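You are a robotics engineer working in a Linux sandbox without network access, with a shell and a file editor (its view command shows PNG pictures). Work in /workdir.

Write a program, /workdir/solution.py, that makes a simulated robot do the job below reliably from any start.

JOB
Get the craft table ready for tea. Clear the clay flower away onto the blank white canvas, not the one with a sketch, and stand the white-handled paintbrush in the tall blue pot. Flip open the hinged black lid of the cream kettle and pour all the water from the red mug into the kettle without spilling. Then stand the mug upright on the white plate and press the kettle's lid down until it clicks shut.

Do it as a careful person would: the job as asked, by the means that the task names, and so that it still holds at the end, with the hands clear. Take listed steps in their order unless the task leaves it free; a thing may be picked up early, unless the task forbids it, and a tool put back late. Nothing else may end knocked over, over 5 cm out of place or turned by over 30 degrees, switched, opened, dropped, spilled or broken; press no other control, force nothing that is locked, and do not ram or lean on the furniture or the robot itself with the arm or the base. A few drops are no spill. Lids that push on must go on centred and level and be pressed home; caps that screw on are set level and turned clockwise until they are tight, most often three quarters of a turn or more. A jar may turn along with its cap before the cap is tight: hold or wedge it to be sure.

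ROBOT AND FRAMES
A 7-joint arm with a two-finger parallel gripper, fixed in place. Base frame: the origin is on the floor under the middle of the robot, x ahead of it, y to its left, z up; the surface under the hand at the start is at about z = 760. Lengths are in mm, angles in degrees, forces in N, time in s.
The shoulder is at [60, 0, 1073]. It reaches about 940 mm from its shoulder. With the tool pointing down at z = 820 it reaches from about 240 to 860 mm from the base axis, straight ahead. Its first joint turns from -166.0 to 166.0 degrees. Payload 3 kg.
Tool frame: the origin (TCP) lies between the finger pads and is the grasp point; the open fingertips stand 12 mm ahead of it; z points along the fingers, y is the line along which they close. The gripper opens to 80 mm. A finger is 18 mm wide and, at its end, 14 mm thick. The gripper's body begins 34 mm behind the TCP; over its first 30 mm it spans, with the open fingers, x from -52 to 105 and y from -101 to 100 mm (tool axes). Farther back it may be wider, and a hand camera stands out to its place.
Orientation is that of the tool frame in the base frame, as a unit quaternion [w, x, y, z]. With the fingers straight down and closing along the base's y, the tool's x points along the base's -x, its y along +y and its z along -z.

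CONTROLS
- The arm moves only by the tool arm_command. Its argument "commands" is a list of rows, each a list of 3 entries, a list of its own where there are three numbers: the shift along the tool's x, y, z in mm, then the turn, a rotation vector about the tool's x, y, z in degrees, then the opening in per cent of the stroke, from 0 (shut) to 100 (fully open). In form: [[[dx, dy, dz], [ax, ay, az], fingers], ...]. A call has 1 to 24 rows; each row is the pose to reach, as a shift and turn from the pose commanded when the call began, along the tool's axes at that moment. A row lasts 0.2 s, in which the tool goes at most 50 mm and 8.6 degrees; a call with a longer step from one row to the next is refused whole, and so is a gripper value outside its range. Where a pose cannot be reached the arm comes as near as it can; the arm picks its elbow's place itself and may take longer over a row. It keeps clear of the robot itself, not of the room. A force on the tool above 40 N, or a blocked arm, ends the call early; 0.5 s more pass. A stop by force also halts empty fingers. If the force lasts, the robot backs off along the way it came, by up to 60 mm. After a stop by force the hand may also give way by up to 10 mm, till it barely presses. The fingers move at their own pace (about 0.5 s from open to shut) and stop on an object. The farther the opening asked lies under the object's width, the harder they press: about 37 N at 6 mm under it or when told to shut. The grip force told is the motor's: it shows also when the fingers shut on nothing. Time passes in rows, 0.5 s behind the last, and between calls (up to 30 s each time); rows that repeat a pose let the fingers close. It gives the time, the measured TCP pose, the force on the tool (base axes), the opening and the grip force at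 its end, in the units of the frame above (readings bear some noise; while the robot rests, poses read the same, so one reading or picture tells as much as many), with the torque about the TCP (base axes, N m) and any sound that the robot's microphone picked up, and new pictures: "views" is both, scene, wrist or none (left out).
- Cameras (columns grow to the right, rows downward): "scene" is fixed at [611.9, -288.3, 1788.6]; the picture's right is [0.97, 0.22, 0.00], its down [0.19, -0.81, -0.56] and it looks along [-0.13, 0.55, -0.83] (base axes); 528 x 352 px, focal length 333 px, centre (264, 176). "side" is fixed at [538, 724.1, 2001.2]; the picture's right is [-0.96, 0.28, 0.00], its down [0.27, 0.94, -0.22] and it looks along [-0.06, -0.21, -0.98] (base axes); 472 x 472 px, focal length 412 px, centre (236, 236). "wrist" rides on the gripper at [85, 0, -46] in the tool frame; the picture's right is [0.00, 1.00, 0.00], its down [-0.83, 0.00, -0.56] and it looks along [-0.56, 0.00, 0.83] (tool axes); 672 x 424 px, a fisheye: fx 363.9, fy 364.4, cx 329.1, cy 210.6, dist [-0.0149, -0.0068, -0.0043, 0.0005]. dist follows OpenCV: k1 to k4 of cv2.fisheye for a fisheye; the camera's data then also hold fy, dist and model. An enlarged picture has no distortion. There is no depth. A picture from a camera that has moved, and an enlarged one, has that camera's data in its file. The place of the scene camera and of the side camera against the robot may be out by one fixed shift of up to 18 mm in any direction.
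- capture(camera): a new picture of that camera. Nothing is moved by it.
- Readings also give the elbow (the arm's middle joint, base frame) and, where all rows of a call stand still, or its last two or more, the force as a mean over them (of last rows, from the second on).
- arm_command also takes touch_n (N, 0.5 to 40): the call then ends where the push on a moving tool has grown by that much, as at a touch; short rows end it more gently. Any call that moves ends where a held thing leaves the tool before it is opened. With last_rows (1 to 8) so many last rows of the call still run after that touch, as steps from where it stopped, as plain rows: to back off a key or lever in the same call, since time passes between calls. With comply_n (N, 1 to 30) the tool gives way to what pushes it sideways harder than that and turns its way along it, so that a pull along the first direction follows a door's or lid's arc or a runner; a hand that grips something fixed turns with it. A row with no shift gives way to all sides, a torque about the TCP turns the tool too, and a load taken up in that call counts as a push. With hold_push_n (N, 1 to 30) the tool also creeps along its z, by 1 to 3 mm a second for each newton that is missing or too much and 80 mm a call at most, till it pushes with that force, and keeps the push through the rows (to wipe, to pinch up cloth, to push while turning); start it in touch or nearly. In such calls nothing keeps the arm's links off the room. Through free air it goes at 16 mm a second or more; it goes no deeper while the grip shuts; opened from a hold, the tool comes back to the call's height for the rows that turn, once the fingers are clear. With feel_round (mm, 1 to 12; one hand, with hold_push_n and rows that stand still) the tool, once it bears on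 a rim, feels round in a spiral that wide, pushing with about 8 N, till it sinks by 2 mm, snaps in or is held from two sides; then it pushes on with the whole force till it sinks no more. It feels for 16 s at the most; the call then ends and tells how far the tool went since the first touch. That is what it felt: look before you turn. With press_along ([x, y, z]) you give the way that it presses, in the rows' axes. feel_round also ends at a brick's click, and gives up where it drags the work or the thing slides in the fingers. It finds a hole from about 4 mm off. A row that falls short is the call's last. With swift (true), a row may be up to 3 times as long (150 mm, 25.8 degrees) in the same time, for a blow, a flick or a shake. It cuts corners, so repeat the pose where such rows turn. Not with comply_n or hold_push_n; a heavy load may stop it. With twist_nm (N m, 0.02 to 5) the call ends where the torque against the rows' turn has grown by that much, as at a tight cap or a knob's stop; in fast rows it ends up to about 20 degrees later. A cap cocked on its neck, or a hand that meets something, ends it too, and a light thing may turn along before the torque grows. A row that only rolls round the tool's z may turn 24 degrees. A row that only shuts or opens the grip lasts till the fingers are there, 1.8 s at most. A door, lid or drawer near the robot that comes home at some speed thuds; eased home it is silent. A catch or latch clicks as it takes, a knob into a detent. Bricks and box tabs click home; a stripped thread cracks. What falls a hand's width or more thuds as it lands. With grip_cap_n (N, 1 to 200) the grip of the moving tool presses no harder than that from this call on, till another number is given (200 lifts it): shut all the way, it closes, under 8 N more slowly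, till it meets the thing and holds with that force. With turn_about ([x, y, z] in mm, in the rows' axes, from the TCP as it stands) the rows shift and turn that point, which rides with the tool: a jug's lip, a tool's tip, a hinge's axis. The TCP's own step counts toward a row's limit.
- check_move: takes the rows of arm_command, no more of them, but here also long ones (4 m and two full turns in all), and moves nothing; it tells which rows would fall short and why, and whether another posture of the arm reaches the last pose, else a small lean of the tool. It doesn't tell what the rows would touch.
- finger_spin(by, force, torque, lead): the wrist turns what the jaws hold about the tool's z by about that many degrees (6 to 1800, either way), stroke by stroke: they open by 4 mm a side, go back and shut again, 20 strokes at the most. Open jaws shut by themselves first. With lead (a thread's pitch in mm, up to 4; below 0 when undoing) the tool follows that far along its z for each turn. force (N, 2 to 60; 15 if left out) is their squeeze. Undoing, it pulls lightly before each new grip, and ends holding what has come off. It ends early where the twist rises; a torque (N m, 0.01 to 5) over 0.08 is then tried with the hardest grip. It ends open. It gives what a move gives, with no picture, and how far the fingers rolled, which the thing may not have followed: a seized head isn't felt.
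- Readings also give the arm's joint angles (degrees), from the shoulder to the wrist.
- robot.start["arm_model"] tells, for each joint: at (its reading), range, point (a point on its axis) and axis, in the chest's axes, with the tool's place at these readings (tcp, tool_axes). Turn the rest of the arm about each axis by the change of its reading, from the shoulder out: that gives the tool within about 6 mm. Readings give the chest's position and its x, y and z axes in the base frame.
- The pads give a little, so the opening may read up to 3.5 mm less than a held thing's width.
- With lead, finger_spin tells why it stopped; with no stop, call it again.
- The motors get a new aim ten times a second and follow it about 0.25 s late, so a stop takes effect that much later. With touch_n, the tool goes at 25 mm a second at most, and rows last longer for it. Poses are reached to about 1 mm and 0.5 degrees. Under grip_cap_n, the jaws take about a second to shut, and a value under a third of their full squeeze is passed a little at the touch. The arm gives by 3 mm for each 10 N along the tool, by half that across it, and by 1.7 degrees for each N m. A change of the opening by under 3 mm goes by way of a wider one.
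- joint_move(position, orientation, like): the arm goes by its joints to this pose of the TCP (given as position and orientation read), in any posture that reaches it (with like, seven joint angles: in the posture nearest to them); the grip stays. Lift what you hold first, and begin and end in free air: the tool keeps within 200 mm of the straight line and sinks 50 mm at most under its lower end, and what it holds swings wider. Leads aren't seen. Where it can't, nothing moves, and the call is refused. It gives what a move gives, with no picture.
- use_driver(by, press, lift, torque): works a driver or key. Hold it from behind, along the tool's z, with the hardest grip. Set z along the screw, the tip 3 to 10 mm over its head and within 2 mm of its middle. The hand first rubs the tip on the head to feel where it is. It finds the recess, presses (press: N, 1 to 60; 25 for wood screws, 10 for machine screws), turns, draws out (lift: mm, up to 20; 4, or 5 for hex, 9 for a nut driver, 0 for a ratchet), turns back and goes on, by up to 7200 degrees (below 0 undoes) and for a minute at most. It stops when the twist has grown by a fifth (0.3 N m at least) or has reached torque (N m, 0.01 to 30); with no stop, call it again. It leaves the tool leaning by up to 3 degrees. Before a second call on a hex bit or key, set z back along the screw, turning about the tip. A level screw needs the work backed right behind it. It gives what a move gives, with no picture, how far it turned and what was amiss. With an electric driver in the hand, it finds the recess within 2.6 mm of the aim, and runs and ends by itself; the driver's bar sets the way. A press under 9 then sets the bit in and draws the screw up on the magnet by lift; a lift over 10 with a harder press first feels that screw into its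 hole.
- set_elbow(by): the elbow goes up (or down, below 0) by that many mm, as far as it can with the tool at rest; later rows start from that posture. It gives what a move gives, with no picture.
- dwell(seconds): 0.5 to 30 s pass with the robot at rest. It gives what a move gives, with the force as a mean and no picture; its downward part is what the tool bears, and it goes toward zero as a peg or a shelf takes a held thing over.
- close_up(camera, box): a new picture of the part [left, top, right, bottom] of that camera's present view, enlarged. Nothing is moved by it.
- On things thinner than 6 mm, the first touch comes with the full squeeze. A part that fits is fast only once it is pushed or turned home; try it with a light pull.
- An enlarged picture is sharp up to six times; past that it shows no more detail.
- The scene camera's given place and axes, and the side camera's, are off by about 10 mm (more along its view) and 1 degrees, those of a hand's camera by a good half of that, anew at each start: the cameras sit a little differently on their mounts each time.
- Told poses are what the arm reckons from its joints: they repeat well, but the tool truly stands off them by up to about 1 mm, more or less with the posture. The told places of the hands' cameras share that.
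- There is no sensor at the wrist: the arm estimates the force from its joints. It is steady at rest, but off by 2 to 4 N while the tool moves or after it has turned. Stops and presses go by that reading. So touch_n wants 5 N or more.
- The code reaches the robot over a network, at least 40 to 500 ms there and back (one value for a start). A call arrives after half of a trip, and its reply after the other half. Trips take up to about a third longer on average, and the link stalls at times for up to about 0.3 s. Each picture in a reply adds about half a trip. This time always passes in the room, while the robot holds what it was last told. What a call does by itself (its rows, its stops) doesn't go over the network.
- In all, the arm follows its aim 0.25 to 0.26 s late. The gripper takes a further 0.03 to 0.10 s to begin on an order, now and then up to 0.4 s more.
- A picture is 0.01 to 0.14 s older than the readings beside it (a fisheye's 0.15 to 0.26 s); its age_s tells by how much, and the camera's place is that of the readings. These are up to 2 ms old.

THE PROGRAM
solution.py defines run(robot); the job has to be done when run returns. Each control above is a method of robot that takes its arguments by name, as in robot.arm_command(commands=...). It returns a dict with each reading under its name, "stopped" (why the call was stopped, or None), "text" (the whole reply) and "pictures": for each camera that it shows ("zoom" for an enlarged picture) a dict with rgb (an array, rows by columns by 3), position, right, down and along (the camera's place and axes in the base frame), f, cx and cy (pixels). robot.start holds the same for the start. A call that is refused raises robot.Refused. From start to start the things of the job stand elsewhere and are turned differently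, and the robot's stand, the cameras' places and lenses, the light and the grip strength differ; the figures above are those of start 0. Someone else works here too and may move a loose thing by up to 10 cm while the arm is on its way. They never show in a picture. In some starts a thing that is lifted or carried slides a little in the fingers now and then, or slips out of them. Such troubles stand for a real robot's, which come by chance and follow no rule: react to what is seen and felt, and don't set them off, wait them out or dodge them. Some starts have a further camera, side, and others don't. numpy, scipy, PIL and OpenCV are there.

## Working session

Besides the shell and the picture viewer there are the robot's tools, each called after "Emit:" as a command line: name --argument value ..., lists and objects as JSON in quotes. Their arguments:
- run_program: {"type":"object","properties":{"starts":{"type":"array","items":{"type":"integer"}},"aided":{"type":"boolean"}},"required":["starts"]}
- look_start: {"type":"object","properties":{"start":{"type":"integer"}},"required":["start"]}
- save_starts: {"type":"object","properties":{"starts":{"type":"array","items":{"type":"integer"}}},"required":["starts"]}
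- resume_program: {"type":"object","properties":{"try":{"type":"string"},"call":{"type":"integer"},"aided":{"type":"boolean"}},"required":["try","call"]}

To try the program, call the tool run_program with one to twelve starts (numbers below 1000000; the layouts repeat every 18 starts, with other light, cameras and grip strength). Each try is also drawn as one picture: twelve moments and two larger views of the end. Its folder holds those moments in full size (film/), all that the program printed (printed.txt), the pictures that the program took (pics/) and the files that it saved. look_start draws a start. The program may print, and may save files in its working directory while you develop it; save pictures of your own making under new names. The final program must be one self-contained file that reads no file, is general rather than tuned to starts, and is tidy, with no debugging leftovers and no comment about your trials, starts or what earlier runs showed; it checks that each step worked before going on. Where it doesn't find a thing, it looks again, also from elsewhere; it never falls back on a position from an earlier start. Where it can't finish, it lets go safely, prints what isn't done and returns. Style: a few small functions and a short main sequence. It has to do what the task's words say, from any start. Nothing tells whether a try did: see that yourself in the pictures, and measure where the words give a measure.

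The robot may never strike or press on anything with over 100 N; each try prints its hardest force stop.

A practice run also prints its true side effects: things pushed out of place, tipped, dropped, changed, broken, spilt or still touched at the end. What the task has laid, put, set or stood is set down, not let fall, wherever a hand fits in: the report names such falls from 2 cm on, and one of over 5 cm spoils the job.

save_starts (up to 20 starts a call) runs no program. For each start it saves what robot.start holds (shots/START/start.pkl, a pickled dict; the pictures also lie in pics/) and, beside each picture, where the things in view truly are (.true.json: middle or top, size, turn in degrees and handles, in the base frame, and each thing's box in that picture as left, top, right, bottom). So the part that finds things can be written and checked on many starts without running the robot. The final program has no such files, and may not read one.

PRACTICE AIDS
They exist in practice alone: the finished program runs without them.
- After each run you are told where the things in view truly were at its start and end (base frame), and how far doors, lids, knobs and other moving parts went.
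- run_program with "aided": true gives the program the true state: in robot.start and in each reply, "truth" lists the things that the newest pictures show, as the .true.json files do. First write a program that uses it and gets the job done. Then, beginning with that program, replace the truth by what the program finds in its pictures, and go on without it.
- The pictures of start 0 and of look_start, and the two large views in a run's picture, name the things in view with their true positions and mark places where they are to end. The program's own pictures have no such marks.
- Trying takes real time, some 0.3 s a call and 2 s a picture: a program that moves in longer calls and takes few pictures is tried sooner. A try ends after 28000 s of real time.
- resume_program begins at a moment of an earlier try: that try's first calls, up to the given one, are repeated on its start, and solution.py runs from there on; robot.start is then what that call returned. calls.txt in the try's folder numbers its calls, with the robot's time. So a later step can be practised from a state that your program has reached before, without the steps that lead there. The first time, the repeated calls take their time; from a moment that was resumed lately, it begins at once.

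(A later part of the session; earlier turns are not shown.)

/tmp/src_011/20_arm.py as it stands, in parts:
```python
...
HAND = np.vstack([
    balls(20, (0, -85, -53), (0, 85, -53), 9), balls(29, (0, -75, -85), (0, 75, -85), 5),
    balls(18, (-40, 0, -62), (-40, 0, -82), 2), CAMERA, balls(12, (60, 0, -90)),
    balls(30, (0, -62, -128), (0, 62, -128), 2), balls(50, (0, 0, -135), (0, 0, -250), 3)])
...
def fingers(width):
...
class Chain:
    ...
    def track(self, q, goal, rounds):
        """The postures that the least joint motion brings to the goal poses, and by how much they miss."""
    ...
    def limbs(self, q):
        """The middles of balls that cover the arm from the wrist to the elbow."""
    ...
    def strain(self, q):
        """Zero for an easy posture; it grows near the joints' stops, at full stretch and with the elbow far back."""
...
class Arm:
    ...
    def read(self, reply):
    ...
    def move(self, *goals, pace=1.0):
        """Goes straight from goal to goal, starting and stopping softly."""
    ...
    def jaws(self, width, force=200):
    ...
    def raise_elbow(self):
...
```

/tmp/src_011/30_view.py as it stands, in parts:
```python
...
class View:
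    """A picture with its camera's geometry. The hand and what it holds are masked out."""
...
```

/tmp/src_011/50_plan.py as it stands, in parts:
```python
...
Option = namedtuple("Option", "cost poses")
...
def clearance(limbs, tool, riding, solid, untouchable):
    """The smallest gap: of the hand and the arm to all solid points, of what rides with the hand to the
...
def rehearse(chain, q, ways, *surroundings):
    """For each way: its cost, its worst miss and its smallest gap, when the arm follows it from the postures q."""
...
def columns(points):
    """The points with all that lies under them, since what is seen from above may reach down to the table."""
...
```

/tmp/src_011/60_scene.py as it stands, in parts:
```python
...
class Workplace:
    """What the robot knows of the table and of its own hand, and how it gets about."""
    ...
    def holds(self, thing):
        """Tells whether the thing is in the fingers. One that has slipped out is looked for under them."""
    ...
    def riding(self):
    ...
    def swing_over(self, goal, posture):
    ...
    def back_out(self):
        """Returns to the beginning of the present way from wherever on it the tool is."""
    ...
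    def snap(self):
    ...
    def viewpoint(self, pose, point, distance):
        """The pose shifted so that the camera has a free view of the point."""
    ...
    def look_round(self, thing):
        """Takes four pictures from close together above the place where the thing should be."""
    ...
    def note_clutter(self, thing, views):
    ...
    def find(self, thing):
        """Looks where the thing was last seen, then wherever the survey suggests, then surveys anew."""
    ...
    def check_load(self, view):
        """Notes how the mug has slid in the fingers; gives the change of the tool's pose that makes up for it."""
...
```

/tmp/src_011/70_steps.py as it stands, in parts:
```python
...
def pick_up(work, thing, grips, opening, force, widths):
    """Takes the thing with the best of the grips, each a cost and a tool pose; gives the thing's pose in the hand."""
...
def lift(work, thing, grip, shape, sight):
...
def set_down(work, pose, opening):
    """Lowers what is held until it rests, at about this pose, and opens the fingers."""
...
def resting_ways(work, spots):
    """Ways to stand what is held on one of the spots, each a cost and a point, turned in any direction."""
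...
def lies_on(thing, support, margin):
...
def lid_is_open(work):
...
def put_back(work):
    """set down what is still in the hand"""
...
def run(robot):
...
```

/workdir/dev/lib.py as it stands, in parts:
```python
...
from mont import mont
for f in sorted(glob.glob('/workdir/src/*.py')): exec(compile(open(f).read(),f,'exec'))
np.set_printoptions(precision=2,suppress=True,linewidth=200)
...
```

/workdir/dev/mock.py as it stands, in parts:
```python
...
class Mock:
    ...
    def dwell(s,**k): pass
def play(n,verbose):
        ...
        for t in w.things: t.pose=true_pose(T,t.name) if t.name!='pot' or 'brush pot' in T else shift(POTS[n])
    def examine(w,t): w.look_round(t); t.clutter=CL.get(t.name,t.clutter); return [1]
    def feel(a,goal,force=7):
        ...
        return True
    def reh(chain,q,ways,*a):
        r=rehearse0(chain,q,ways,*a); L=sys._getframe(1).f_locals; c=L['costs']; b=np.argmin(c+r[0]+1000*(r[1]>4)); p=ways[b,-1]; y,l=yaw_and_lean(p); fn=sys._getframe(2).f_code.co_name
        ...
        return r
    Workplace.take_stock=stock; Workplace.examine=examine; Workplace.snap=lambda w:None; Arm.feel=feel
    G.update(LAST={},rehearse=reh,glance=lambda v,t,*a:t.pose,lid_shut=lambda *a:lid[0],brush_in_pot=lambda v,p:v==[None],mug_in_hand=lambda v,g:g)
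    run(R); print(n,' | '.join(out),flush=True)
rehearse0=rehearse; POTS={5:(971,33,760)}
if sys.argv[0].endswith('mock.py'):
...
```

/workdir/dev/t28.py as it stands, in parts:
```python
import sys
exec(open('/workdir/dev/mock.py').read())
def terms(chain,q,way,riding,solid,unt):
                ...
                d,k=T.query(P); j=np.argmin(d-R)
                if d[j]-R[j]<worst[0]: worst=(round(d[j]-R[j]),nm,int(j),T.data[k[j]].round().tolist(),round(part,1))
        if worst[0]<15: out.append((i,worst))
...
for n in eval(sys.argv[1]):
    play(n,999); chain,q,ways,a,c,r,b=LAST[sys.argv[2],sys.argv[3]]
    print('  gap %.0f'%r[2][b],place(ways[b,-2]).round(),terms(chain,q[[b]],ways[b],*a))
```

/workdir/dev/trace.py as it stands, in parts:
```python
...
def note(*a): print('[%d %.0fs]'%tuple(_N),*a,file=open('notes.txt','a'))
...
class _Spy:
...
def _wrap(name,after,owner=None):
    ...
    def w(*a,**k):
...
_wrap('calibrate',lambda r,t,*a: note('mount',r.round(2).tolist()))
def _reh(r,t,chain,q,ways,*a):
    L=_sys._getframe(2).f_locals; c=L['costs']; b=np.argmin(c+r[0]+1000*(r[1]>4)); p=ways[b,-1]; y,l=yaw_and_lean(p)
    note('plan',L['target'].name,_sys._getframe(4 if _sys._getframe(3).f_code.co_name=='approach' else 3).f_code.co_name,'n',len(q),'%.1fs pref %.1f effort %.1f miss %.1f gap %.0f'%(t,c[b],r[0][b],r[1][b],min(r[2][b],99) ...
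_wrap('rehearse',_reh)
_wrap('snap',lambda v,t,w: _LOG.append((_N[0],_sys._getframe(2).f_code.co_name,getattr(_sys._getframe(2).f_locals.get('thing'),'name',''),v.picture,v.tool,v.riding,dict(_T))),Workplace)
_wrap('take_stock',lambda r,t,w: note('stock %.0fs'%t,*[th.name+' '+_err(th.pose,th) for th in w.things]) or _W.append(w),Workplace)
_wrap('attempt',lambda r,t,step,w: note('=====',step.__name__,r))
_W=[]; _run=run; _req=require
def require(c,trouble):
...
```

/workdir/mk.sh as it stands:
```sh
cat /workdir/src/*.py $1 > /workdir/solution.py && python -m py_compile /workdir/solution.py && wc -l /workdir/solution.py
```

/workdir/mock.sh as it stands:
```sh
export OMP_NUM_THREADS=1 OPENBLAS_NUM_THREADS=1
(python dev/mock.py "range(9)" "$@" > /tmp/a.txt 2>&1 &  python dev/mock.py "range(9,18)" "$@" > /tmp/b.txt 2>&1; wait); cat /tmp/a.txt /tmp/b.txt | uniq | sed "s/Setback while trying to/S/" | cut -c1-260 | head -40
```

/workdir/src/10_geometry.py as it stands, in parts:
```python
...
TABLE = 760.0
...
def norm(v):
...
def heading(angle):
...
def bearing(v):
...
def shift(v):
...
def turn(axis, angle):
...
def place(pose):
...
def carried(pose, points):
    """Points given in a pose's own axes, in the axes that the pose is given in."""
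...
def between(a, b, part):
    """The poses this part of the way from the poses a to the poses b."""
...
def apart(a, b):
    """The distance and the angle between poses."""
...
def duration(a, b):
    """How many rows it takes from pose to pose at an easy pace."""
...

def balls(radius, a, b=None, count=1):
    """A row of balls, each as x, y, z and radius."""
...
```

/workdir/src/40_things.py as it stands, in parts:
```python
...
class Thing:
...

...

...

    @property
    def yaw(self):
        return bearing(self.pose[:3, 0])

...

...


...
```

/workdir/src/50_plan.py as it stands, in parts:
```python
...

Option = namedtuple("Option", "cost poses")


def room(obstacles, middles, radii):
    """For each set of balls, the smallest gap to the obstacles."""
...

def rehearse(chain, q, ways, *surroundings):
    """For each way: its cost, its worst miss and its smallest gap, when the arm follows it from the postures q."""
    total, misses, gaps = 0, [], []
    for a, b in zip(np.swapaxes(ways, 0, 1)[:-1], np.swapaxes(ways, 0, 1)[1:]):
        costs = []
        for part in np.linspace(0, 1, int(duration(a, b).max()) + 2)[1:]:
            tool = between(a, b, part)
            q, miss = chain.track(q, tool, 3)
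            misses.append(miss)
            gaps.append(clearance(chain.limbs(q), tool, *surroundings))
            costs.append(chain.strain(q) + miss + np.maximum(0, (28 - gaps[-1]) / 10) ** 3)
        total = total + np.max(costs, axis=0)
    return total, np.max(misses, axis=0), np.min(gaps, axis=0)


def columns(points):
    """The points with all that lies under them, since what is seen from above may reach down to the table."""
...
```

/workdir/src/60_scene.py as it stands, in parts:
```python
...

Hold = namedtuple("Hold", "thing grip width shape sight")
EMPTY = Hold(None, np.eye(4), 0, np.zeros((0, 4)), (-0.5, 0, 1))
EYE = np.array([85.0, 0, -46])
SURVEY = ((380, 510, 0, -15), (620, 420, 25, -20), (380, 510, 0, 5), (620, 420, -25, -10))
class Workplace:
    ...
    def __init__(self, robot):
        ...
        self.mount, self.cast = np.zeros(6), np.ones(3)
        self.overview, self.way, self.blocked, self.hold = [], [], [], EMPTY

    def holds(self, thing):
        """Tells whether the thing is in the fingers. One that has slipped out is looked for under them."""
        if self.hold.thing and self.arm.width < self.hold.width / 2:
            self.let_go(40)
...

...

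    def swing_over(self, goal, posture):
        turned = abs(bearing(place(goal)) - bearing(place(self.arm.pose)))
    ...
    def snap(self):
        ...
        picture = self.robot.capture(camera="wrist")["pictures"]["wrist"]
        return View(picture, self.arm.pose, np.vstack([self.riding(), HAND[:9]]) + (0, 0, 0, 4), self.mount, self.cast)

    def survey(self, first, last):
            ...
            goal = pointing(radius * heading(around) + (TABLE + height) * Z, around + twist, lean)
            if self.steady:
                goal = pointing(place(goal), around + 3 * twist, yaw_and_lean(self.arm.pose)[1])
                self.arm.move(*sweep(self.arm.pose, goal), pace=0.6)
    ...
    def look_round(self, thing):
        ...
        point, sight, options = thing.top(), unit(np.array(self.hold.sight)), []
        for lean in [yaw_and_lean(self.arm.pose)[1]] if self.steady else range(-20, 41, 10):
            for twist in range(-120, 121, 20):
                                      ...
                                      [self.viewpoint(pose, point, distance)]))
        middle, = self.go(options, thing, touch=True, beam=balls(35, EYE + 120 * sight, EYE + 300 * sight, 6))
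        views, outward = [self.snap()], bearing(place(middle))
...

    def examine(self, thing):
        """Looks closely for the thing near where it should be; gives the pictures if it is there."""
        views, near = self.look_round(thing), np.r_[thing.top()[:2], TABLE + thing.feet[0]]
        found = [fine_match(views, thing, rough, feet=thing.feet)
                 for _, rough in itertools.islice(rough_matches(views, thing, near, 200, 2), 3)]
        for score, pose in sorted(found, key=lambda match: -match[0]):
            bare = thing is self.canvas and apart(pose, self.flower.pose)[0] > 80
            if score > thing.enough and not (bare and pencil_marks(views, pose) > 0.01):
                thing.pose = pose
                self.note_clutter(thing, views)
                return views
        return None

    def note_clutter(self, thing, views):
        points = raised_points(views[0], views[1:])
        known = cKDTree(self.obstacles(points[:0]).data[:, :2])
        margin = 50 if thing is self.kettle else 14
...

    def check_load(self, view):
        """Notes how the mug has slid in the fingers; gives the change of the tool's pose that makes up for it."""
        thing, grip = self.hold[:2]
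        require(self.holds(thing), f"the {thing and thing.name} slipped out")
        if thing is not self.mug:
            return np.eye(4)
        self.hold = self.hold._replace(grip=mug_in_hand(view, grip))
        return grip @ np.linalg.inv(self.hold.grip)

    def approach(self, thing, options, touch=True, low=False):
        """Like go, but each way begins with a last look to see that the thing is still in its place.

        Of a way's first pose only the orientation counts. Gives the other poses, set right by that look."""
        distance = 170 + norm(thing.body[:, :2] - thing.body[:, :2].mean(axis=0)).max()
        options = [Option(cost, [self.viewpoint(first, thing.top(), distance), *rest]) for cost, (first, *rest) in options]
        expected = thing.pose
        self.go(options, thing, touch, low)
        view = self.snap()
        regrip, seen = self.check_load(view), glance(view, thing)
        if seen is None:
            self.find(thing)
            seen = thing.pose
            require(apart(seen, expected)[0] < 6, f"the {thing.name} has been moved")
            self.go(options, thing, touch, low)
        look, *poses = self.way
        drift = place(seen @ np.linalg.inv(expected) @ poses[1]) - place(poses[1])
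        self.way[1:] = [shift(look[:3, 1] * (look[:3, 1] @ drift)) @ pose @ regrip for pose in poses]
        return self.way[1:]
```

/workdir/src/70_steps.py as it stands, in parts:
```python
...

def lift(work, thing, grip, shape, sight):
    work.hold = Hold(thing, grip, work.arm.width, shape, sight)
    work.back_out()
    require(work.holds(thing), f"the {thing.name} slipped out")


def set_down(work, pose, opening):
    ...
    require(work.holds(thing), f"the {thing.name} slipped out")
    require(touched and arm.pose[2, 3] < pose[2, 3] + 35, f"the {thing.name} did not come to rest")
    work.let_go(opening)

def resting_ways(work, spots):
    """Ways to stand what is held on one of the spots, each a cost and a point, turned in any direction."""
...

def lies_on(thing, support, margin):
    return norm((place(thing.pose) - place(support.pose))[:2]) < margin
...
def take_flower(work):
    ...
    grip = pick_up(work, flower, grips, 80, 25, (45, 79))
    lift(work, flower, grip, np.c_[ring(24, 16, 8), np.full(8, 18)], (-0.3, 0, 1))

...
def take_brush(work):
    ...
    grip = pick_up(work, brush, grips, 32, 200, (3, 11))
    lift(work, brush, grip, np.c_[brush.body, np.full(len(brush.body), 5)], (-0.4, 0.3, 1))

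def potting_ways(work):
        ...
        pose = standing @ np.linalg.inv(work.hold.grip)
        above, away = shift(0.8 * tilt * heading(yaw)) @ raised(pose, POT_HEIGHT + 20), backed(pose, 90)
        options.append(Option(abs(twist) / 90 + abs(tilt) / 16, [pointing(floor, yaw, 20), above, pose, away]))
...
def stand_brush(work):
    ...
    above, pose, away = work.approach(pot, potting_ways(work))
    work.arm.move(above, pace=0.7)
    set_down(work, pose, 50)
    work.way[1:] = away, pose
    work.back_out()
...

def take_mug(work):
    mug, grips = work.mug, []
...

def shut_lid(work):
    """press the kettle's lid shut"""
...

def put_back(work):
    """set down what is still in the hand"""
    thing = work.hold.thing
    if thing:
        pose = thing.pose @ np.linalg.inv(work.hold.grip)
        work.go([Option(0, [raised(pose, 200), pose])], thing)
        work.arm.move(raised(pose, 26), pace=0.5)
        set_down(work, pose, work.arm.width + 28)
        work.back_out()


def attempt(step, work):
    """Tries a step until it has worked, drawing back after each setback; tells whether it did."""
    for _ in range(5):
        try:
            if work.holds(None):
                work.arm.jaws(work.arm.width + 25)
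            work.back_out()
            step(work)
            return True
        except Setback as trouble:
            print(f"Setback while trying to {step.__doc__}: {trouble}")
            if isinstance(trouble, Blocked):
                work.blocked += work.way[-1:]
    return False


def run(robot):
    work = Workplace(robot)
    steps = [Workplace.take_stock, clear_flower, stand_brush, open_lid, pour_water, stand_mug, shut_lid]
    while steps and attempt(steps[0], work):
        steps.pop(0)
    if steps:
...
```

View /workdir/v/a.png

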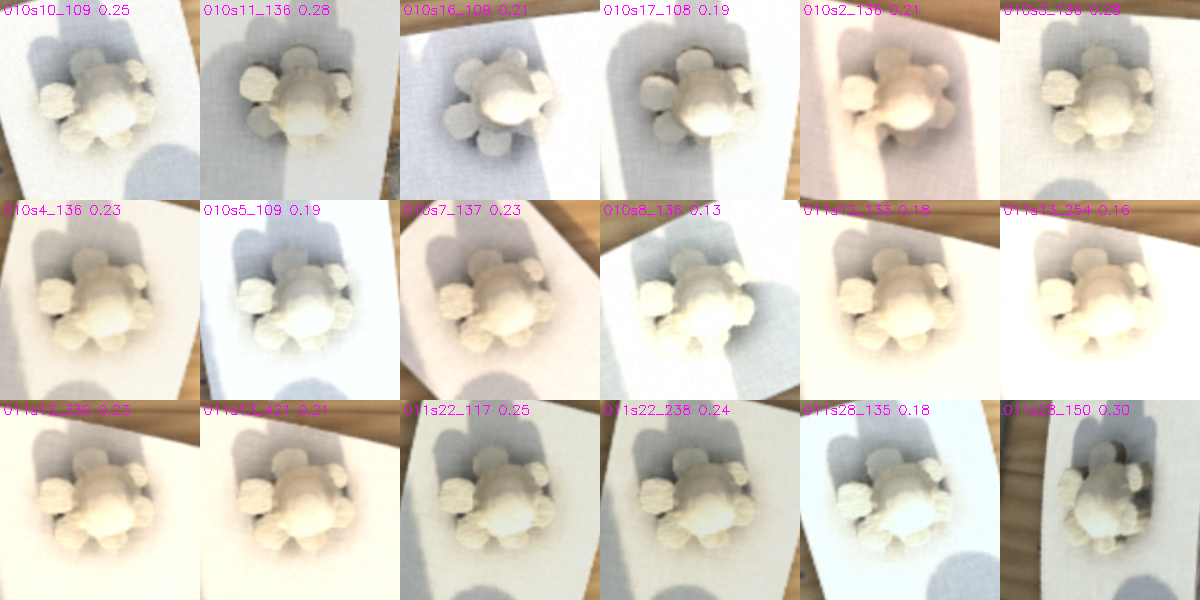

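```bash
cd /workdir && cat > dev/sub.py <<'E'
def sub(f,a,b):
    f={'g':'10_geometry','a':'20_arm','v':'30_view','t':'40_things','p':'50_plan','w':'60_scene','s':'70_steps'}.get(f,f)
    if '/' not in f: f='/workdir/src/'+f+'.py'
    s=open(f).read(); assert s.count(a)==1,(f,a[:80],s.count(a)); open(f,'w').write(s.replace(a,b))
def between_marks(f,a,b,new):
    p='/workdir/src/'+{'g':'10_geometry','a':'20_arm','v':'30_view','t':'40_things','p':'50_plan','w':'60_scene','s':'70_steps'}[f]+'.py'
    s=open(p).read(); i=s.index(a); j=s.index(b,i) if b else len(s); open(p,'w').write(s[:i]+new+s[j:])
E
python - <<'E'
exec(open('dev/sub.py').read())
sub('w','''Hold = namedtuple("Hold", "thing grip width shape sight")
EMPTY = Hold(None, np.eye(4), 0, np.zeros((0, 4)), (-0.5, 0, 1))
''','''# What is in the hand: its pose there, balls that cover it, a free line of sight past it, and if it has to stay level.
Hold = namedtuple("Hold", "thing grip shape sight steady")
EMPTY = Hold(None, np.eye(4), np.zeros((0, 4)), (-0.5, 0, 1), False)
''')
sub('w','''        self.overview, self.way, self.blocked, self.hold = [], [], [], EMPTY
''','''        self.overview, self.way, self.blocked = [], [], []
        self.hold, self.taken_at, self.taken_width = EMPTY, None, 0
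''')
sub('w','self.arm.width < self.hold.width / 2','self.arm.width < self.taken_width / 2')
between_marks('w','    @property\n    def steady','    def swing_over','''    def riding(self, hold):
        """Balls that cover the fingers and what they hold."""
        return np.vstack([fingers(self.arm.width), np.c_[carried(hold.grip, hold.shape[:, :3]), hold.shape[:, 3]]])

    def obstacles(self, clutter, *spared):
        bodies = [carried(thing.pose, thing.body) for thing in self.things if thing not in spared]
        trunk = np.r_[self.arm.chain.points[0, :2], TABLE] + tube(110, 110, 450)
        return cKDTree(np.vstack([columns(clutter), trunk, *bodies]))

    def plan(self, hold, options, target, touch=True, low=False, beam=EMPTY.shape):
        """Rehearses the ways at the target; gives the best one's cost, poses and first posture."""
        arm = self.arm
        costs = np.array([cost + sum(20 * (duration(poses[-1], end) < 4) for end in self.blocked)
                          for cost, poses in options])
        if hold.steady:
            ways = np.array([[arm.pose, *([] if low else sweep(arm.pose, poses[0])), *poses] for _, poses in options])
            postures = np.tile(arm.joints, (len(ways), 1))
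        else:
            ways = np.array([[sweep(poses[0], poses[0], 1)[0], *poses] for _, poses in options] * len(SWINGS))
            swings = np.repeat(SWINGS, len(options))
            costs, postures = np.tile(costs, len(SWINGS)) + (swings / 60) ** 2, arm.chain.posture(ways[:, 0], swings)
        costs += rehearse(arm.chain, postures, ways, np.vstack([self.riding(hold), beam]),
                          self.obstacles(target.clutter, hold.thing),
                          self.obstacles(target.clutter, hold.thing, touch and target))
        best = costs.argmin()
        return costs[best], list(ways[best]), postures[best]

    def go(self, options, target, **manner):
        """Goes to the beginning of the best of the ways at the target; gives its poses."""
        arm, steady = self.arm, self.hold.steady
        arm.raise_elbow()
        cost, poses, posture = self.plan(self.hold, options, target, **manner)
        require(cost < HOPELESS, f"the {target.name} is out of reach", OutOfReach)
        count = len(options[0].poses)
        lead, self.way = poses[1:-count], poses[-count:]
        if not steady:
            self.swing_over(poses[0], posture)
        elif lead:
            arm.move(lead[0], pace=0.6)
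            arm.move(*lead[1:], pace=0.6)
        arm.move(self.way[0], pace=0.6 if steady else 1)
        return self.way

''')
sub('w','''        return View(picture, self.arm.pose, np.vstack([self.riding(), HAND[:9]]) + (0, 0, 0, 4), self.mount, self.cast)
''','''        masked = np.vstack([self.riding(self.hold), HAND[:9]]) + (0, 0, 0, 4)
        return View(picture, self.arm.pose, masked, self.mount, self.cast)
''')
sub('w','            if self.steady:\n','            if self.hold.steady:\n')
sub('w','if self.steady else range(-20','if self.hold.steady else range(-20')
sub('w','self.go(options, thing, touch=True, beam','self.go(options, thing, beam')
between_marks('w','    def examine','    def note_clutter','''    def examine(self, thing):
        """Looks closely for the thing near where it should be; gives the pictures if it is there."""
        views, near = self.look_round(thing), np.r_[thing.top()[:2], TABLE + thing.feet[0]]
        guesses = [thing.pose, *(pose for _, pose in itertools.islice(rough_matches(views, thing, near, 200, 2), 3))]
        partner = {self.flower: self.canvas, self.canvas: self.flower, self.plate: self.mug}.get(thing)
        for score, pose in sorted((fine_match(views, thing, guess, feet=thing.feet) for guess in guesses),
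                                  key=lambda match: -match[0]):
            stacked = partner not in (None, self.hold.thing) and apart(pose, partner.pose)[0] < 70
            sketched = thing is self.canvas and not stacked and pencil_marks(views, pose) > 0.01
            if score > thing.enough * (0.5 if stacked else 1) and not sketched:
                thing.pose = pose
                self.note_clutter(thing, views)
                return views
        return None

''')
sub('w','self.obstacles(points[:0]).data','self.obstacles(points[:0], self.hold.thing).data')
between_marks('w','    def check_load',None,'''    def check_load(self, view):
        """Notes how what is held sits in the fingers now; tells whether that is as it was."""
        thing, grip = self.hold[:2]
        require(self.holds(thing), f"the {thing and thing.name} slipped out")
        measure = {self.mug: mug_in_hand, self.brush: brush_in_hand}.get(thing)
        seen = measure(view, grip) if measure else grip
        if apart(seen, grip)[1] > 7:
            self.hold = self.hold._replace(grip=seen)
        return self.hold.grip is grip

    def look_past_load(self):
        view = self.snap()
        require(self.check_load(view), "what is held has turned in the fingers")
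        return view

    def approach(self, thing, options, **manner):
        """Like go, but each way begins with a last look to see that the thing is still in its place.

        Of a way's first pose only the orientation counts. Gives the other poses, set right by that look."""
        point, expected = thing.top(), thing.pose
        distance = 170 + norm(thing.body[:, :2] - thing.body[:, :2].mean(axis=0)).max()
        options = [Option(cost, [self.viewpoint(first, point, distance), *rest]) for cost, (first, *rest) in options]
        self.go(options, thing, **manner)
        seen = glance(self.look_past_load(), thing)
        if seen is None:
            self.find(thing)
            seen = thing.pose
            require(apart(seen, expected)[0] < 6, f"the {thing.name} has been moved")
            self.go(options, thing, **manner)
        look, *poses = self.way
        drift = place(seen @ np.linalg.inv(expected) @ poses[1]) - place(poses[1])
        self.way[1:] = [shift(look[:3, 1] * (look[:3, 1] @ drift)) @ pose for pose in poses]
        return self.way[1:]
''')
between_marks('p','def rehearse','def columns','''def rehearse(chain, q, ways, *surroundings):
    """What each way costs in strain, tight gaps and missed poses when the arm follows it from the postures q."""
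    total = 0
    for a, b in zip(np.swapaxes(ways, 0, 1)[:-1], np.swapaxes(ways, 0, 1)[1:]):
        costs = []
        for part in np.linspace(0, 1, int(duration(a, b).max()) + 2)[1:]:
            tool = between(a, b, part)
            q, miss = chain.track(q, tool, 3)
            gap = clearance(chain.limbs(q), tool, *surroundings)
            costs.append(chain.strain(q) + np.maximum(0, (28 - gap) / 10) ** 3 + miss + HOPELESS * (miss > 4))
        total = total + np.max(costs, axis=0)
    return total


''')
sub('p','''Option = namedtuple("Option", "cost poses")
''','''Option = namedtuple("Option", "cost poses")
SWINGS = (0, -35, 35, -70, 70)
HOPELESS = 400
''')
# steps
sub('s','''def lift(work, thing, grip, shape, sight):
    work.hold = Hold(thing, grip, work.arm.width, shape, sight)
    work.back_out()
    require(work.holds(thing), f"the {thing.name} slipped out")
''','''def lift(work, hold):
    work.hold, work.taken_at, work.taken_width = hold, work.arm.pose, work.arm.width
    work.back_out()
    require(work.holds(hold.thing), f"the {hold.thing.name} slipped out")
''')
sub('s','arm.pose[2, 3] < pose[2, 3] + 35','arm.pose[2, 3] < pose[2, 3] + 16')
between_marks('s','def resting_ways','def lies_on','''def resting_ways(hold, spots):
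    """Ways to stand what is held on one of the spots, each a cost and a point, turned in any direction."""
    options = []
    for (cost, spot), yaw in itertools.product(spots, range(0, 360, 15)):
        pose = shift(spot) @ turn(Z, yaw) @ np.linalg.inv(hold.grip)
        options.append(Option(cost + abs(twist_of(pose)) / 200, [pose, raised(pose, 45), pose]))
    return options


def put_on(work, support, spots, opening, low=False):
    """Sets what is held on the support and looks whether both are where they should be."""
    thing = work.hold.thing
    above, pose = work.approach(support, resting_ways(work.hold, spots), low=low)
    work.arm.move(above, raised(pose, 26), pace=0.5)
    set_down(work, pose, opening)
    work.back_out()
    view = work.snap()
    require(all(glance(view, each, 0.4, 22) is not None for each in (thing, support)),
            f"the {thing.name} was not seen on the {support.name}")


''')
sub('s','lift(work, flower, grip, np.c_[ring(24, 16, 8), np.full(8, 18)], (-0.3, 0, 1))','lift(work, Hold(flower, grip, beads(18, ring(24, 16, 8)), (-0.3, 0, 1), steady=True))')
sub('s','lift(work, brush, grip, np.c_[brush.body, np.full(len(brush.body), 5)], (-0.4, 0.3, 1))','lift(work, Hold(brush, grip, beads(5, brush.body), (-0.4, 0.3, 1), steady=False))')
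between_marks('g','def balls',None,'''def beads(radius, middles):
    """Balls, each as x, y, z and radius."""
    return np.c_[middles, np.full(len(middles), radius)]


def balls(radius, a, b=None, count=1):
    """A row of balls from a to b."""
    return beads(radius, np.linspace(a, a if b is None else b, count))
''')
sub('s','''    work.arm.move(above, pace=0.7)
    set_down(work, pose, 50)''','''    work.arm.move(above, pace=0.7)
    work.look_past_load()
    set_down(work, pose, 50)''')
between_marks('s','def take_mug','def shut_lid','''def mug_hold(work, grip):
    shape = np.vstack([balls(MUG_RADIUS, 39 * Z, 56 * Z, 2), beads(9, MUG_HANDLE),
                       beads(9, ring(31, 8, 14)), beads(9, ring(31, 88, 14))])
    return Hold(work.mug, grip, shape, (-0.25, -grip[1, 3] / 60, 1), steady=False)


def rim_grip(side, lean, handle):
    """The tool's pose in the mug's axes, with one finger inside the rim."""
    wall = (0, side * (MUG_RADIUS - 2), MUG_HEIGHT - 31 + 0.63 * lean)
    return turn(Z, -side * handle) @ pointing(wall, 0, lean)


def take_mug(work, full):
    """Takes the mug in such a way that it can be emptied into the kettle and stood on the plate."""
    mug, grips = work.mug, []
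    for side, lean in itertools.product((-1, 1), (22, 30)):
        hold = mug_hold(work, np.linalg.inv(rim_grip(side, lean, 200)))
        prospect = work.plan(hold, resting_ways(hold, plate_spots(work)), work.plate)[0]
        if full:
            prospect += work.plan(hold, pouring_ways(hold, work.kettle), work.kettle, touch=False)[0]
        for handle in range(140, 281, 20):
            pose = mug.pose @ rim_grip(side, lean, handle)
            grips.append((min(prospect, 100) + abs(handle - 200) / 150 + ((twist_of(pose) - 30) / 130) ** 6, pose))
    lift(work, mug_hold(work, pick_up(work, mug, grips, 34, 200, (2.5, 12)))._replace(steady=full))


def pouring_ways(hold, kettle):
    """Ways to tip the mug about its lip over the kettle's mouth."""
    ahead, options = yaw_and_lean(np.linalg.inv(hold.grip))[0], []
    from_lip = shift((-MUG_RADIUS, 0, -MUG_HEIGHT)) @ turn(Z, -ahead) @ np.linalg.inv(hold.grip)
    for yaw, height in itertools.product(range(0, 360, 10), (40, 65, 95, 125)):
        lip = kettle.point((6, 0, KETTLE_RIM)) - 14 * heading(yaw)
        stages = (0, 105 + height), (30, 75 + height / 1.5), (55, 50 + height / 1.5), (75, 50), (95, 0), (114, 0)
        poses = [shift(lip + max(height, least) * Z) @ turn(Z, yaw) @ turn(Y, tilt) @ from_lip
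                 for tilt, least in stages]
        options.append(Option(height / 30, [poses[0], *poses]))
    return options


def pour_water(work):
    """pour the water from the red mug into the kettle"""
    arm = work.arm
    if not work.holds(work.mug):
        work.find(work.plate)
        work.find(work.mug)
        take_mug(work, full=True)
    require("click" not in arm.sounds or lid_is_open(work), "the lid has fallen shut")
    way = work.approach(work.kettle, pouring_ways(work.hold, work.kettle), touch=False)
    arm.move(way[0], pace=0.6)
    arm.move(*way[1:3], pace=0.6)
    for pose in way[3:]:
        arm.move(pose, pace=0.3)
    work.robot.dwell(seconds=3)
    work.check_load(work.snap())
    require((arm.pose @ work.hold.grip)[2, 2] < -0.15, "the mug turned in the fingers and was not tipped far enough")
    work.way = work.way[1:]
    work.back_out()
    work.hold = work.hold._replace(steady=False)


def plate_spots(work):
    middle = work.plate.point((0, 0, 6))
    return [(0, middle), *((2, middle + 20 * heading(bearing(middle) + aside)) for aside in (120, 180, 240))]


def stand_mug(work):
    """stand the mug on the white plate"""
    mug, plate = work.mug, work.plate
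    if not work.holds(mug):
        work.find(mug)
        work.find(plate)
        if lies_on(mug, plate, 32):
            return
        take_mug(work, full=False)
    put_on(work, plate, plate_spots(work), 34)


''')
between_marks('s','def put_back','def run','''def put_back(work):
    """set down what is still in the hand"""
    thing, pose = work.hold.thing, work.taken_at
    if thing:
        options = [Option(0, [pose])] if thing is work.brush else resting_ways(work.hold, [(0, place(thing.pose))])
        _, pose = work.go([Option(cost, [raised(poses[-1], 200), poses[-1]]) for cost, poses in options], thing)
        work.arm.move(raised(pose, 26), pace=0.5)
        set_down(work, pose, work.arm.width + 28)
        work.back_out()


def attempt(step, work):
    """Tries a step until it has worked, drawing back after each setback; tells whether it did."""
    awkward = False
    for _ in range(8):
        try:
            if work.holds(None):
                work.arm.jaws(work.arm.width + 25)
            work.back_out()
            if awkward:
                put_back(work)
            step(work)
            return True
        except Setback as trouble:
            print(f"Setback while trying to {step.__doc__}: {trouble}")
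            awkward = isinstance(trouble, OutOfReach)
            if isinstance(trouble, Blocked) and work.holds(work.hold.thing):
                work.blocked += work.way[-1:]
    return False


''')
# dev
sub('dev/mock.py',open('dev/mock.py').read().split('    def reh(')[1].split('    Workplace.take_stock')[0],'''chain,q,ways,*a):
        r=rehearse0(chain,q,ways,*a); f=sys._getframe(1); L=f.f_locals; c=L['costs'].copy(); b=np.argmin(c+r); p=ways[b,-1]; y,l=yaw_and_lean(p)
        while f.f_code.co_name in('plan','go','approach'): f=f.f_back
        fn=f.f_code.co_name
        if (r[b]>verbose and fn!='take_mug') or fn in sys.argv: out.append('%s:%s c%.0f+%.0f t%.0f l%.0f z%.0f'%(fn[:4],L['target'].name[:3],c[b],r[b],twist_of(p),l,p[2,3])+(' sw%d'%L['swings'][b] if 'swings' in L and L['swings'][b] else '')+(' s%+d'%np.sign(-L['hold'].grip[1,3]) if fn=='pour_water' else ''))
        G['LAST'][fn,L['target'].name]=(chain,q,ways,a,c,r,b)
        return r
''')
sub('dev/mock.py',"mug_in_hand=lambda v,g:g)","mug_in_hand=lambda v,g:g,brush_in_hand=lambda v,g:g)")
sub('dev/mock.py',"t.clutter=CL.get(t.name,t.clutter); return [1]","c=CL.get(t.name,t.clutter); t.clutter=c[norm((c-place(w.pot.pose))[:,:2])>60]; return [1]")
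sub('dev/t28.py',"'  gap %.0f'%r[2][b]","'  cost %.0f'%r[b]")
s=open('dev/trace.py').read(); i=s.index('def _reh'); j=s.index("_wrap('rehearse'")
open('dev/trace.py','w').write(s[:i]+'''def _reh(r,t,chain,q,ways,*a):
    f=_sys._getframe(2); L=f.f_locals; c=L['costs']; b=np.argmin(c+r); p=ways[b,-1]; y,l=yaw_and_lean(p)
    while f.f_code.co_name in('plan','go','approach'): f=f.f_back
    note('plan',L['target'].name,f.f_code.co_name,'n',len(q),'%.1fs pref %.1f effort %.1f'%(t,c[b],r[b]),'twist %.0f lean %.0f'%(twist_of(p),l),'sw',L['swings'][b] if 'swings' in L else '-',place(p).round())
_wrap('brush_in_hand',lambda r,t,v,g: note('brush in hand turned %.0f'%apart(r,g)[1]))
'''+s[j:])
E
time sh mock.sh 3 pour_water
```

```text
0 pick:flo c4+5 t-6 l10 z786 | pour:ket c4+0 t91 l-84 z1122 s-1
1 pick:flo c4+5 t-14 l10 z786 | pour:ket c4+0 t81 l-84 z1122 s-1
S stand the mug on the white plate: the arm fell short
2 pick:flo c4+5 t-12 l10 z786 | pick:mug c5+4 t28 l22 z838 | pour:ket c4+0 t96 l-92 z1124 s+1 | put_:pla c2+12 t27 l22 z843 | put_:pla c62+12 t27 l22 z843 | put_:pla c2+87 t-4 l22 z843 sw-35
3 pick:flo c4+5 t-14 l10 z786 | pour:ket c4+0 t125 l-84 z1122 s-1 | put_:pla c2+103 t-14 l30 z848
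4 pick:flo c4+5 t-10 l10 z786 | put_:can c0+35 t16 l10 z790 | pour:ket c4+4 t158 l-84 z1122 s-1
5 pick:flo c4+5 t-10 l10 z786 | pour:ket c4+0 t91 l-84 z1122 s-1
6 pick:flo c4+5 t-14 l10 z786 | pick:mug c7+4 t-98 l30 z843 sw-70 | pour:ket c4+2 t37 l-84 z1122 s+1
7 pick:flo c4+5 t-3 l10 z786 | pick:mug c7+4 t65 l22 z838 | pour:ket c4+11 t-101 l-92 z1124 s-1
8 pick:flo c4+5 t-6 l10 z786 | pour:ket c4+2 t154 l-84 z1122 s-1
9 pick:flo c4+5 t-9 l10 z786 | stan:pot c1+19 t-43 l62 z911 | pour:ket c4+0 t98 l-84 z1122 s+1
10 pick:flo c4+5 t-3 l10 z786 | stan:pot c1+271 t-11 l74 z906 | pour:ket c4+13 t101 l-84 z1122 s-1
11 pick:flo c4+6 t-18 l15 z786 | pour:ket c4+8 t-59 l-84 z1122 s-1 | put_:pla c3+191 t-6 l30 z848 sw70
12 pick:flo c4+5 t-14 l10 z786 | stan:pot c1+53 t-44 l68 z914 | pour:ket c4+5 t55 l-84 z1122 s+1 | put_:pla c2+155 t25 l30 z848
13 pick:flo c4+5 t-10 l10 z786 | pour:ket c4+22 t49 l-84 z1122 s+1
14 pick:flo c4+6 t-10 l15 z786 | pour:ket c4+1 t94 l-84 z1122 s+1
15 pick:flo c4+5 t-12 l10 z786 | stan:pot c1+48 t-44 l72 z911 sw35 | pour:ket c4+0 t83 l-84 z1122 s-1
16 pick:flo c4+4 t-6 l5 z786 | pour:ket c4+4 t62 l-84 z1122 s-1
17 pick:flo c4+6 t-11 l10 z786 | pour:ket c4+0 t76 l-84 z1122 s-1
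real	3m10.360s
user	6m3.987s
sys	0m6.124s
```

```bash
cd /workdir && python - <<'E'
exec(open('dev/sub.py').read())
sub('dev/t28.py',"""    play(n,999); chain,q,ways,a,c,r,b=LAST[sys.argv[2],sys.argv[3]]
    print(""","""  play(n,999)
  for key,(chain,q,ways,a,c,r,b) in LAST.items():
    if r[b]>8 and key[0]!='take_mug': print(key,""")
sub('dev/t28.py',"T.data[k[j]].round().tolist(),round(part,1))","T.data[k[j]].round().astype(int).tolist(),float(round(part,1)))")
E
export OMP_NUM_THREADS=1 OPENBLAS_NUM_THREADS=1; (python dev/t28.py "3,4,9,13"  > /tmp/a.txt & python dev/t28.py "11,12,15,2"  >/tmp/b.txt; wait); cat /tmp/a.txt /tmp/b.txt | cut -c1-300
```

```text
3 
('put_on', 'plate')   cost 103 [430. 710. 893.] [(1, (-9, 'load', 7, [414, 708, 870], 1.0)), (2, (-9, 'load', 7, [414, 708, 822], 1.0))]
4 
('put_on', 'canvas')   cost 35 [679. -13. 835.] [(1, (13, 'load', 10, [642, -18, 810], 1.0)), (2, (-4, 'load', 10, [642, -18, 810], 0.5))]
9 
('stand_brush', 'pot')   cost 19 [946.  12. 868.] [(0, (5, 'load', 25, [936, -60, 1026], 1.0)), (1, (11, 'load', 25, [942, -60, 1026], 0.1))]
13 
('pour_water', 'kettle')   cost 22 [ 336.  397. 1121.] [(7, (6, 'load', 14, [414, 371, 1053], 0.7)), (8, (8, 'load', 15, [415, 366, 1044], 0.2))]
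11 
('pour_water', 'kettle')   cost 8 [ 298.  526. 1121.] [(11, (10, 'hand', 14, [372, 526, 1061], 1.0))]
('put_on', 'plate')   cost 191 [442. 785. 893.] [(1, (-7, 'limb', 0, [375, 607, 1032], 1.0)), (2, (-24, 'limb', 0, [336, 621, 956], 1.0))]
12 
('stand_brush', 'pot')   cost 53 [955.  88. 880.] [(0, (-3, 'hand', 0, [858, -18, 1038], 1.0)), (1, (1, 'hand', 0, [858, -18, 1038], 0.1))]
('put_on', 'plate')   cost 155 [409. 702. 893.] [(1, (-15, 'load', 6, [426, 684, 852], 1.0)), (2, (-15, 'load', 6, [426, 684, 828], 0.5))]
15 
('stand_brush', 'pot')   cost 48 [962.  35. 883.] [(0, (0, 'load', 24, [924, -18, 1026], 0.9)), (1, (4, 'load', 24, [942, -24, 1014], 0.1))]
Setback while trying to stand the mug on the white plate: the arm fell short
Setback while trying to stand the mug on the white plate: the arm fell short
Setback while trying to stand the mug on the white plate: the arm fell short
Setback while trying to stand the mug on the white plate: the arm fell short
Setback while trying to stand the mug on the white plate: the arm fell short
Setback while trying to stand the mug on the white plate: the arm fell short
2 
('put_on', 'plate')   cost 87 [433. 729. 888.] [(0, (-2, 'hand', 16, [433, 464, 1060], 0.7)), (1, (1, 'limb', 0, [433, 464, 1060], 0.3)), (2, (-6, 'limb', 3, [351, 460, 1060], 1.0))]
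```

```bash
cd /workdir && python - <<'E'
exec(open('dev/sub.py').read())
sub('dev/mock.py',"t.clutter=c[norm((c-place(w.pot.pose))[:,:2])>60]","t.clutter=c[np.all([norm((c-place(o.pose))[:,:2])>r for o,r in((w.pot,30),(w.plate,100),(w.canvas,80))],0)]")
sub('dev/mock.py',"    run(R); print","    G['require']=req\n    run(R); print")
sub('dev/mock.py',"rehearse0=rehearse;","req=require; rehearse0=rehearse;")
E
cat > dev/t31.py <<'E'
import sys
exec(open('/workdir/dev/mock.py').read())
def segs(chain,q,ways,*s):
    C=[];M=[];G=[];S=[]
    for a,b in zip(np.swapaxes(ways,0,1)[:-1],np.swapaxes(ways,0,1)[1:]):
        m=[];g=[];st=[]
        for part in np.linspace(0,1,int(duration(a,b).max())+2)[1:]:
            tool=between(a,b,part); q,miss=chain.track(q,tool,3); m.append(miss); g.append(np.minimum(40,clearance(chain.limbs(q),tool,*s))); st.append(chain.strain(q))
        M.append(np.max(m,0)); G.append(np.min(g,0)); S.append(np.max(st,0))
    return np.array(M).T,np.array(G).T,np.array(S).T,q
n=int(sys.argv[1]); play(n,999); chain,q,ways,a,c,r,b=LAST[sys.argv[2],sys.argv[3]]
M,G,S,qe=segs(chain,q,ways,*a); k=int(sys.argv[4])
score=G[:,k]-100*(M[:,k]>3)-3*S[:,k]
for i in [b,*np.argsort(-score)[:7]]: print(n,'tw %.0f lean %.0f sw %d'%(twist_of(ways[i,-1]),yaw_and_lean(ways[i,-1])[1],SWINGS[i*5//len(ways)]),place(ways[i,-1]).round(),'r %.0f'%r[i],'miss',M[i].round(),'gap',G[i].round(),'strain',S[i].round(1),qe[i].round())
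E
export OMP_NUM_THREADS=1 OPENBLAS_NUM_THREADS=1; (python dev/t31.py 11 put_on plate -1 > /tmp/a.txt & python dev/t31.py 2 put_on plate -1  >/tmp/b.txt; wait); cat /tmp/a.txt /tmp/b.txt | uniq | cut -c1-300;  (python dev/t31.py 10 stand_brush pot -2 > /tmp/a.txt & python dev/t31.py 12 stand_brush pot -2  >/tmp/b.txt; wait); cat /tmp/a.txt /tmp/b.txt | uniq | cut -c1-300
```

```text
11 put_:can c0+0 t2 l15 z790 | put_:pla c3+191 t-6 l30 z848 sw70
11 tw -6 lean 30 sw 70 [442. 785. 848.] r 191 miss [0. 0. 0.] gap [ 40.  -7. -25.] strain [0. 0. 0.] [ 81.  73. -31.  52.  34.  33.  -2.]
11 tw -66 lean 30 sw 0 [419. 753. 848.] r 1153 miss [175. 162.   0.] gap [40. 40. 12.] strain [10.   9.3  0.5] [ 79.  78. -27.  33.  -4.  64.  81.]
11 tw -51 lean 30 sw 35 [418. 770. 848.] r 1059 miss [131. 116.   0.] gap [40. 40. 10.] strain [6.1 5.9 0. ] [ 81.  74. -28.  43.  -1.  51.  66.]
11 tw -66 lean 30 sw 35 [419. 753. 848.] r 1154 miss [175. 162.   0.] gap [40. 40. 11.] strain [10.   9.7  0.5] [ 80.  78. -29.  33.  -1.  64.  80.]
11 tw -66 lean 30 sw 70 [419. 753. 848.] r 1154 miss [176. 162.   0.] gap [40. 40. 10.] strain [10.   9.6  0.5] [ 80.  78. -30.  33.   0.  64.  80.]
11 tw -51 lean 30 sw 70 [418. 770. 848.] r 1062 miss [132. 116.   0.] gap [40. 40.  8.] strain [6.1 5.8 0. ] [ 82.  75. -31.  43.   3.  52.  65.]
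11 tw -50 lean 30 sw 70 [438. 771. 848.] r 1064 miss [132. 117.   0.] gap [40. 30.  9.] strain [6.1 5.8 1.3] [ 77.  82. -31.  29.   4.  57.  64.]
11 tw -50 lean 30 sw 35 [438. 771. 848.] r 1063 miss [131. 117.   0.] gap [40. 29.  8.] strain [6.1 5.9 1.2] [ 76.  81. -27.  29.   0.  57.  65.]
Setback while trying to stand the mug on the white plate: the arm fell short
2 put_:can c0+0 t-2 l10 z790 | put_:pla c2+12 t27 l22 z843 | put_:pla c62+12 t27 l22 z843 | put_:pla c2+87 t-4 l22 z843 sw-35
2 tw -4 lean 22 sw -35 [433. 729. 843.] r 87 miss [0. 0. 0.] gap [-2.  1. -6.] strain [0. 0. 0.] [ 50.  59.  19.  71. -32.  33.  26.]
2 tw 43 lean 22 sw 35 [447. 701. 843.] r 900 miss [60. 37.  0.] gap [27. 13. 23.] strain [3.9 3.8 0. ] [ 67.  56. -10.  72.  35.  40. -63.]
2 tw 41 lean 22 sw 35 [438. 719. 843.] r 902 miss [60. 38.  0.] gap [27. 12. 20.] strain [3.9 3.8 0. ] [ 67.  58.  -9.  68.  33.  41. -60.]
2 tw 72 lean 22 sw 70 [435. 684. 843.] r 1061 miss [146. 110.   0.] gap [40. 16. 15.] strain [2.7 2.8 0. ] [ 53.  56.   7.  69.  20.  51. -86.]
2 tw 71 lean 22 sw 70 [426. 702. 843.] r 1062 miss [146. 111.   0.] gap [40. 13. 15.] strain [2.7 2.8 0. ] [ 56.  58.   4.  64.  22.  52. -85.]
2 tw 72 lean 22 sw 35 [435. 684. 843.] r 1057 miss [142. 109.   0.] gap [40. 15. 14.] strain [3.1 3.1 0. ] [ 52.  56.   9.  69.  18.  50. -85.]
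2 tw 71 lean 22 sw 35 [426. 702. 843.] r 1059 miss [142. 110.   0.] gap [40. 13. 13.] strain [3.1 3.1 0. ] [ 55.  58.   6.  65.  20.  52. -84.]
2 tw 88 lean 22 sw 70 [442. 678. 843.] r 1127 miss [167. 151.   0.] gap [40. 16. 10.] strain [2.8 2.9 0. ] [ 51.  60.   9.  61.  17.  61. -98.]
10 stan:pot c1+271 t-11 l74 z906
10 tw -11 lean 74 sw 0 [891.  -6. 906.] r 271 miss [0. 0. 1. 1.] gap [ -6.  -4.  -2. -27.] strain [0.  0.  1.5 0.8] [ 31.  73. -47.  84.  12. -32.  39.]
10 tw -32 lean 74 sw -35 [901.  19. 906.] r 490 miss [ 0.  0.  0. 87.] gap [31. 32. 20. 26.] strain [0.  0.  0.4 1. ] [  14.   54.  -13.   75. -108.   33.  119.]
10 tw -22 lean 74 sw -35 [895.   7. 906.] r 562 miss [  0.   0.   0. 143.] gap [ 7.  9. 20. 26.] strain [0.  0.1 1.2 1. ] [  -2.   51.    6.   78. -133.   33.  119.]
10 tw -44 lean 82 sw -35 [899.  38. 896.] r 496 miss [ 0.  0.  0. 81.] gap [40. 40.  6. 12.] strain [0.  0.3 1.2 1. ] [  15.   59.   -8.   71. -105.   52.  119.]
10 tw 22 lean 82 sw 35 [881. -50. 896.] r 1654 miss [ 32.  35.   0. 163.] gap [-14. -14.  -0. -12.] strain [2.  2.6 0.9 1. ] [ -53.   99.  101.   89.   30.  -22. -144.]
10 tw -11 lean 74 sw 0 [891.  -6. 906.] r 271 miss [0. 0. 1. 1.] gap [ -6.  -4.  -2. -27.] strain [0.  0.  1.5 0.8] [ 31.  73. -47.  84.  12. -32.  39.]
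10 tw -32 lean 74 sw 0 [901.  19. 906.] r 593 miss [ 0.  0.  0. 17.] gap [ 31.  32.  -7. -23.] strain [0. 0. 0. 1.] [ 45.  80. -71.  79. -45.   1. 119.]
10 tw -22 lean 74 sw 0 [895.   7. 906.] r 898 miss [0. 0. 0. 1.] gap [  7.   9.  -7. -66.] strain [0.  0.  0.3 0.1] [ 46.  90. -77.  85. -15. -18.  98.]
12 stan:pot c1+53 t-44 l68 z914
12 tw -44 lean 68 sw 0 [887. 136. 914.] r 53 miss [1. 0. 0. 0.] gap [-3.  1. 29. 38.] strain [0.4 0.  0.  0.3] [ 42.  63. -43.  74. -56.  26. 113.]
12 tw -44 lean 68 sw -35 [887. 136. 914.] r 57 miss [1. 0. 0. 3.] gap [-3.  1. 29. 38.] strain [0.7 0.  0.  1. ] [ 18.  54.  -5.  72. -90.  44. 119.]
12 tw -44 lean 68 sw 35 [887. 136. 914.] r 53 miss [1. 0. 0. 0.] gap [-3.  1. 29. 38.] strain [0.4 0.  0.  0. ] [ 55.  79. -66.  78.  -7.  16.  87.]
12 tw -44 lean 68 sw 70 [887. 136. 914.] r 54 miss [1. 0. 0. 0.] gap [-3.  1. 29. 38.] strain [0.6 0.  0.5 0.3] [ 58.  88. -74.  77.  19.  17.  71.]
12 tw -44 lean 60 sw 35 [900. 127. 928.] r 59 miss [1. 0. 0. 2.] gap [-3. -1. 26. 38.] strain [0.4 0.  0.3 0. ] [ 48.  71. -57.  74.  -6.  20.  77.]
12 tw -44 lean 60 sw 70 [900. 127. 928.] r 59 miss [1. 0. 0. 1.] gap [-3. -1. 26. 38.] strain [0.6 0.1 0.6 0. ] [ 53.  80. -67.  73.  19.  21.  62.]
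12 tw -44 lean 60 sw 0 [900. 127. 928.] r 59 miss [1. 0. 0. 1.] gap [-3. -1. 26. 38.] strain [0.4 0.  0.7 0. ] [ 34.  59. -33.  70. -49.  28.  99.]
```

```bash
cd /workdir && python - <<'E'
exec(open('dev/sub.py').read())
sub('w','''        distance = 170 + norm(thing.body[:, :2] - thing.body[:, :2].mean(axis=0)).max()
''','''        distance = 280 if self.hold.thing else 170 + norm(thing.body[:, :2] - thing.body[:, :2].mean(axis=0)).max()
''')
sub('s','-grip[1, 3] / 60','-grip[1, 3] / 90')
sub('s','raised(pose, POT_HEIGHT + 20), backed(pose, 90)','raised(pose, POT_HEIGHT + 20), raised(backed(pose, 70), 50)')
sub('s','''        options.append(Option(cost + abs(twist_of(pose)) / 200, [pose, raised(pose, 45), pose]))
''','''        looks = pose, turn(Z, -twist_of(pose)) @ pose
        options += [Option(cost + abs(twist_of(pose)) / 200, [look, raised(pose, 45), pose]) for look in looks]
''')
between_marks('p','def rehearse','def columns','''def rehearse(chain, postures, ways, *surroundings):
    """What each way costs in strain, tight gaps and missed poses when the arm follows it from the postures."""
    total, postures = np.zeros(len(ways)), postures.copy()
    for leg in range(ways.shape[1] - 1):
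        hopeful = total <= max(HOPELESS, total.min())
        q, a, b, costs = postures[hopeful], ways[hopeful, leg], ways[hopeful, leg + 1], []
        for part in np.linspace(0, 1, int(duration(a, b).max()) + 2)[1:]:
            tool = between(a, b, part)
            q, miss = chain.track(q, tool, 3)
            gap = clearance(chain.limbs(q), tool, *surroundings)
            costs.append(chain.strain(q) + np.maximum(0, (28 - gap) / 10) ** 3 + miss + HOPELESS * (miss > 4))
        postures[hopeful] = q
        total[hopeful] += np.max(costs, axis=0)
    return total


''')
E
time sh mock.sh 7 pour_water
```

```text
0 pour:ket c4+0 t91 l-84 z1122 s-1
1 pour:ket c4+0 t81 l-84 z1122 s-1
2 pour:ket c4+0 t96 l-92 z1124 s+1 | put_:pla c2+8 t27 l22 z843
3 pour:ket c4+0 t115 l-84 z1122 s-1
4 pour:ket c4+4 t158 l-84 z1122 s-1
5 pour:ket c4+0 t91 l-84 z1122 s-1
6 pour:ket c4+2 t37 l-84 z1122 s+1
7 pour:ket c4+11 t56 l-92 z1124 s-1
8 pour:ket c4+1 t51 l-84 z1122 s-1
9 pour:ket c4+0 t98 l-84 z1122 s+1
10 stan:pot c1+26 t11 l74 z951 | pour:ket c4+6 t92 l-84 z1122 s-1
11 pour:ket c4+7 t-81 l-84 z1122 s-1
12 pour:ket c4+1 t60 l-84 z1122 s-1
13 pour:ket c4+19 t-118 l-84 z1122 s+1
14 pour:ket c4+1 t83 l-84 z1122 s+1
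15 pour:ket c4+0 t83 l-84 z1122 s-1
16 pour:ket c4+1 t62 l-84 z1122 s-1
17 pour:ket c4+0 t76 l-84 z1122 s-1
real	4m3.115s
user	7m43.029s
sys	0m5.569s
```

```bash
cd /workdir && sh mk.sh dev/trace.py
```

```text
1351 /workdir/solution.py
```

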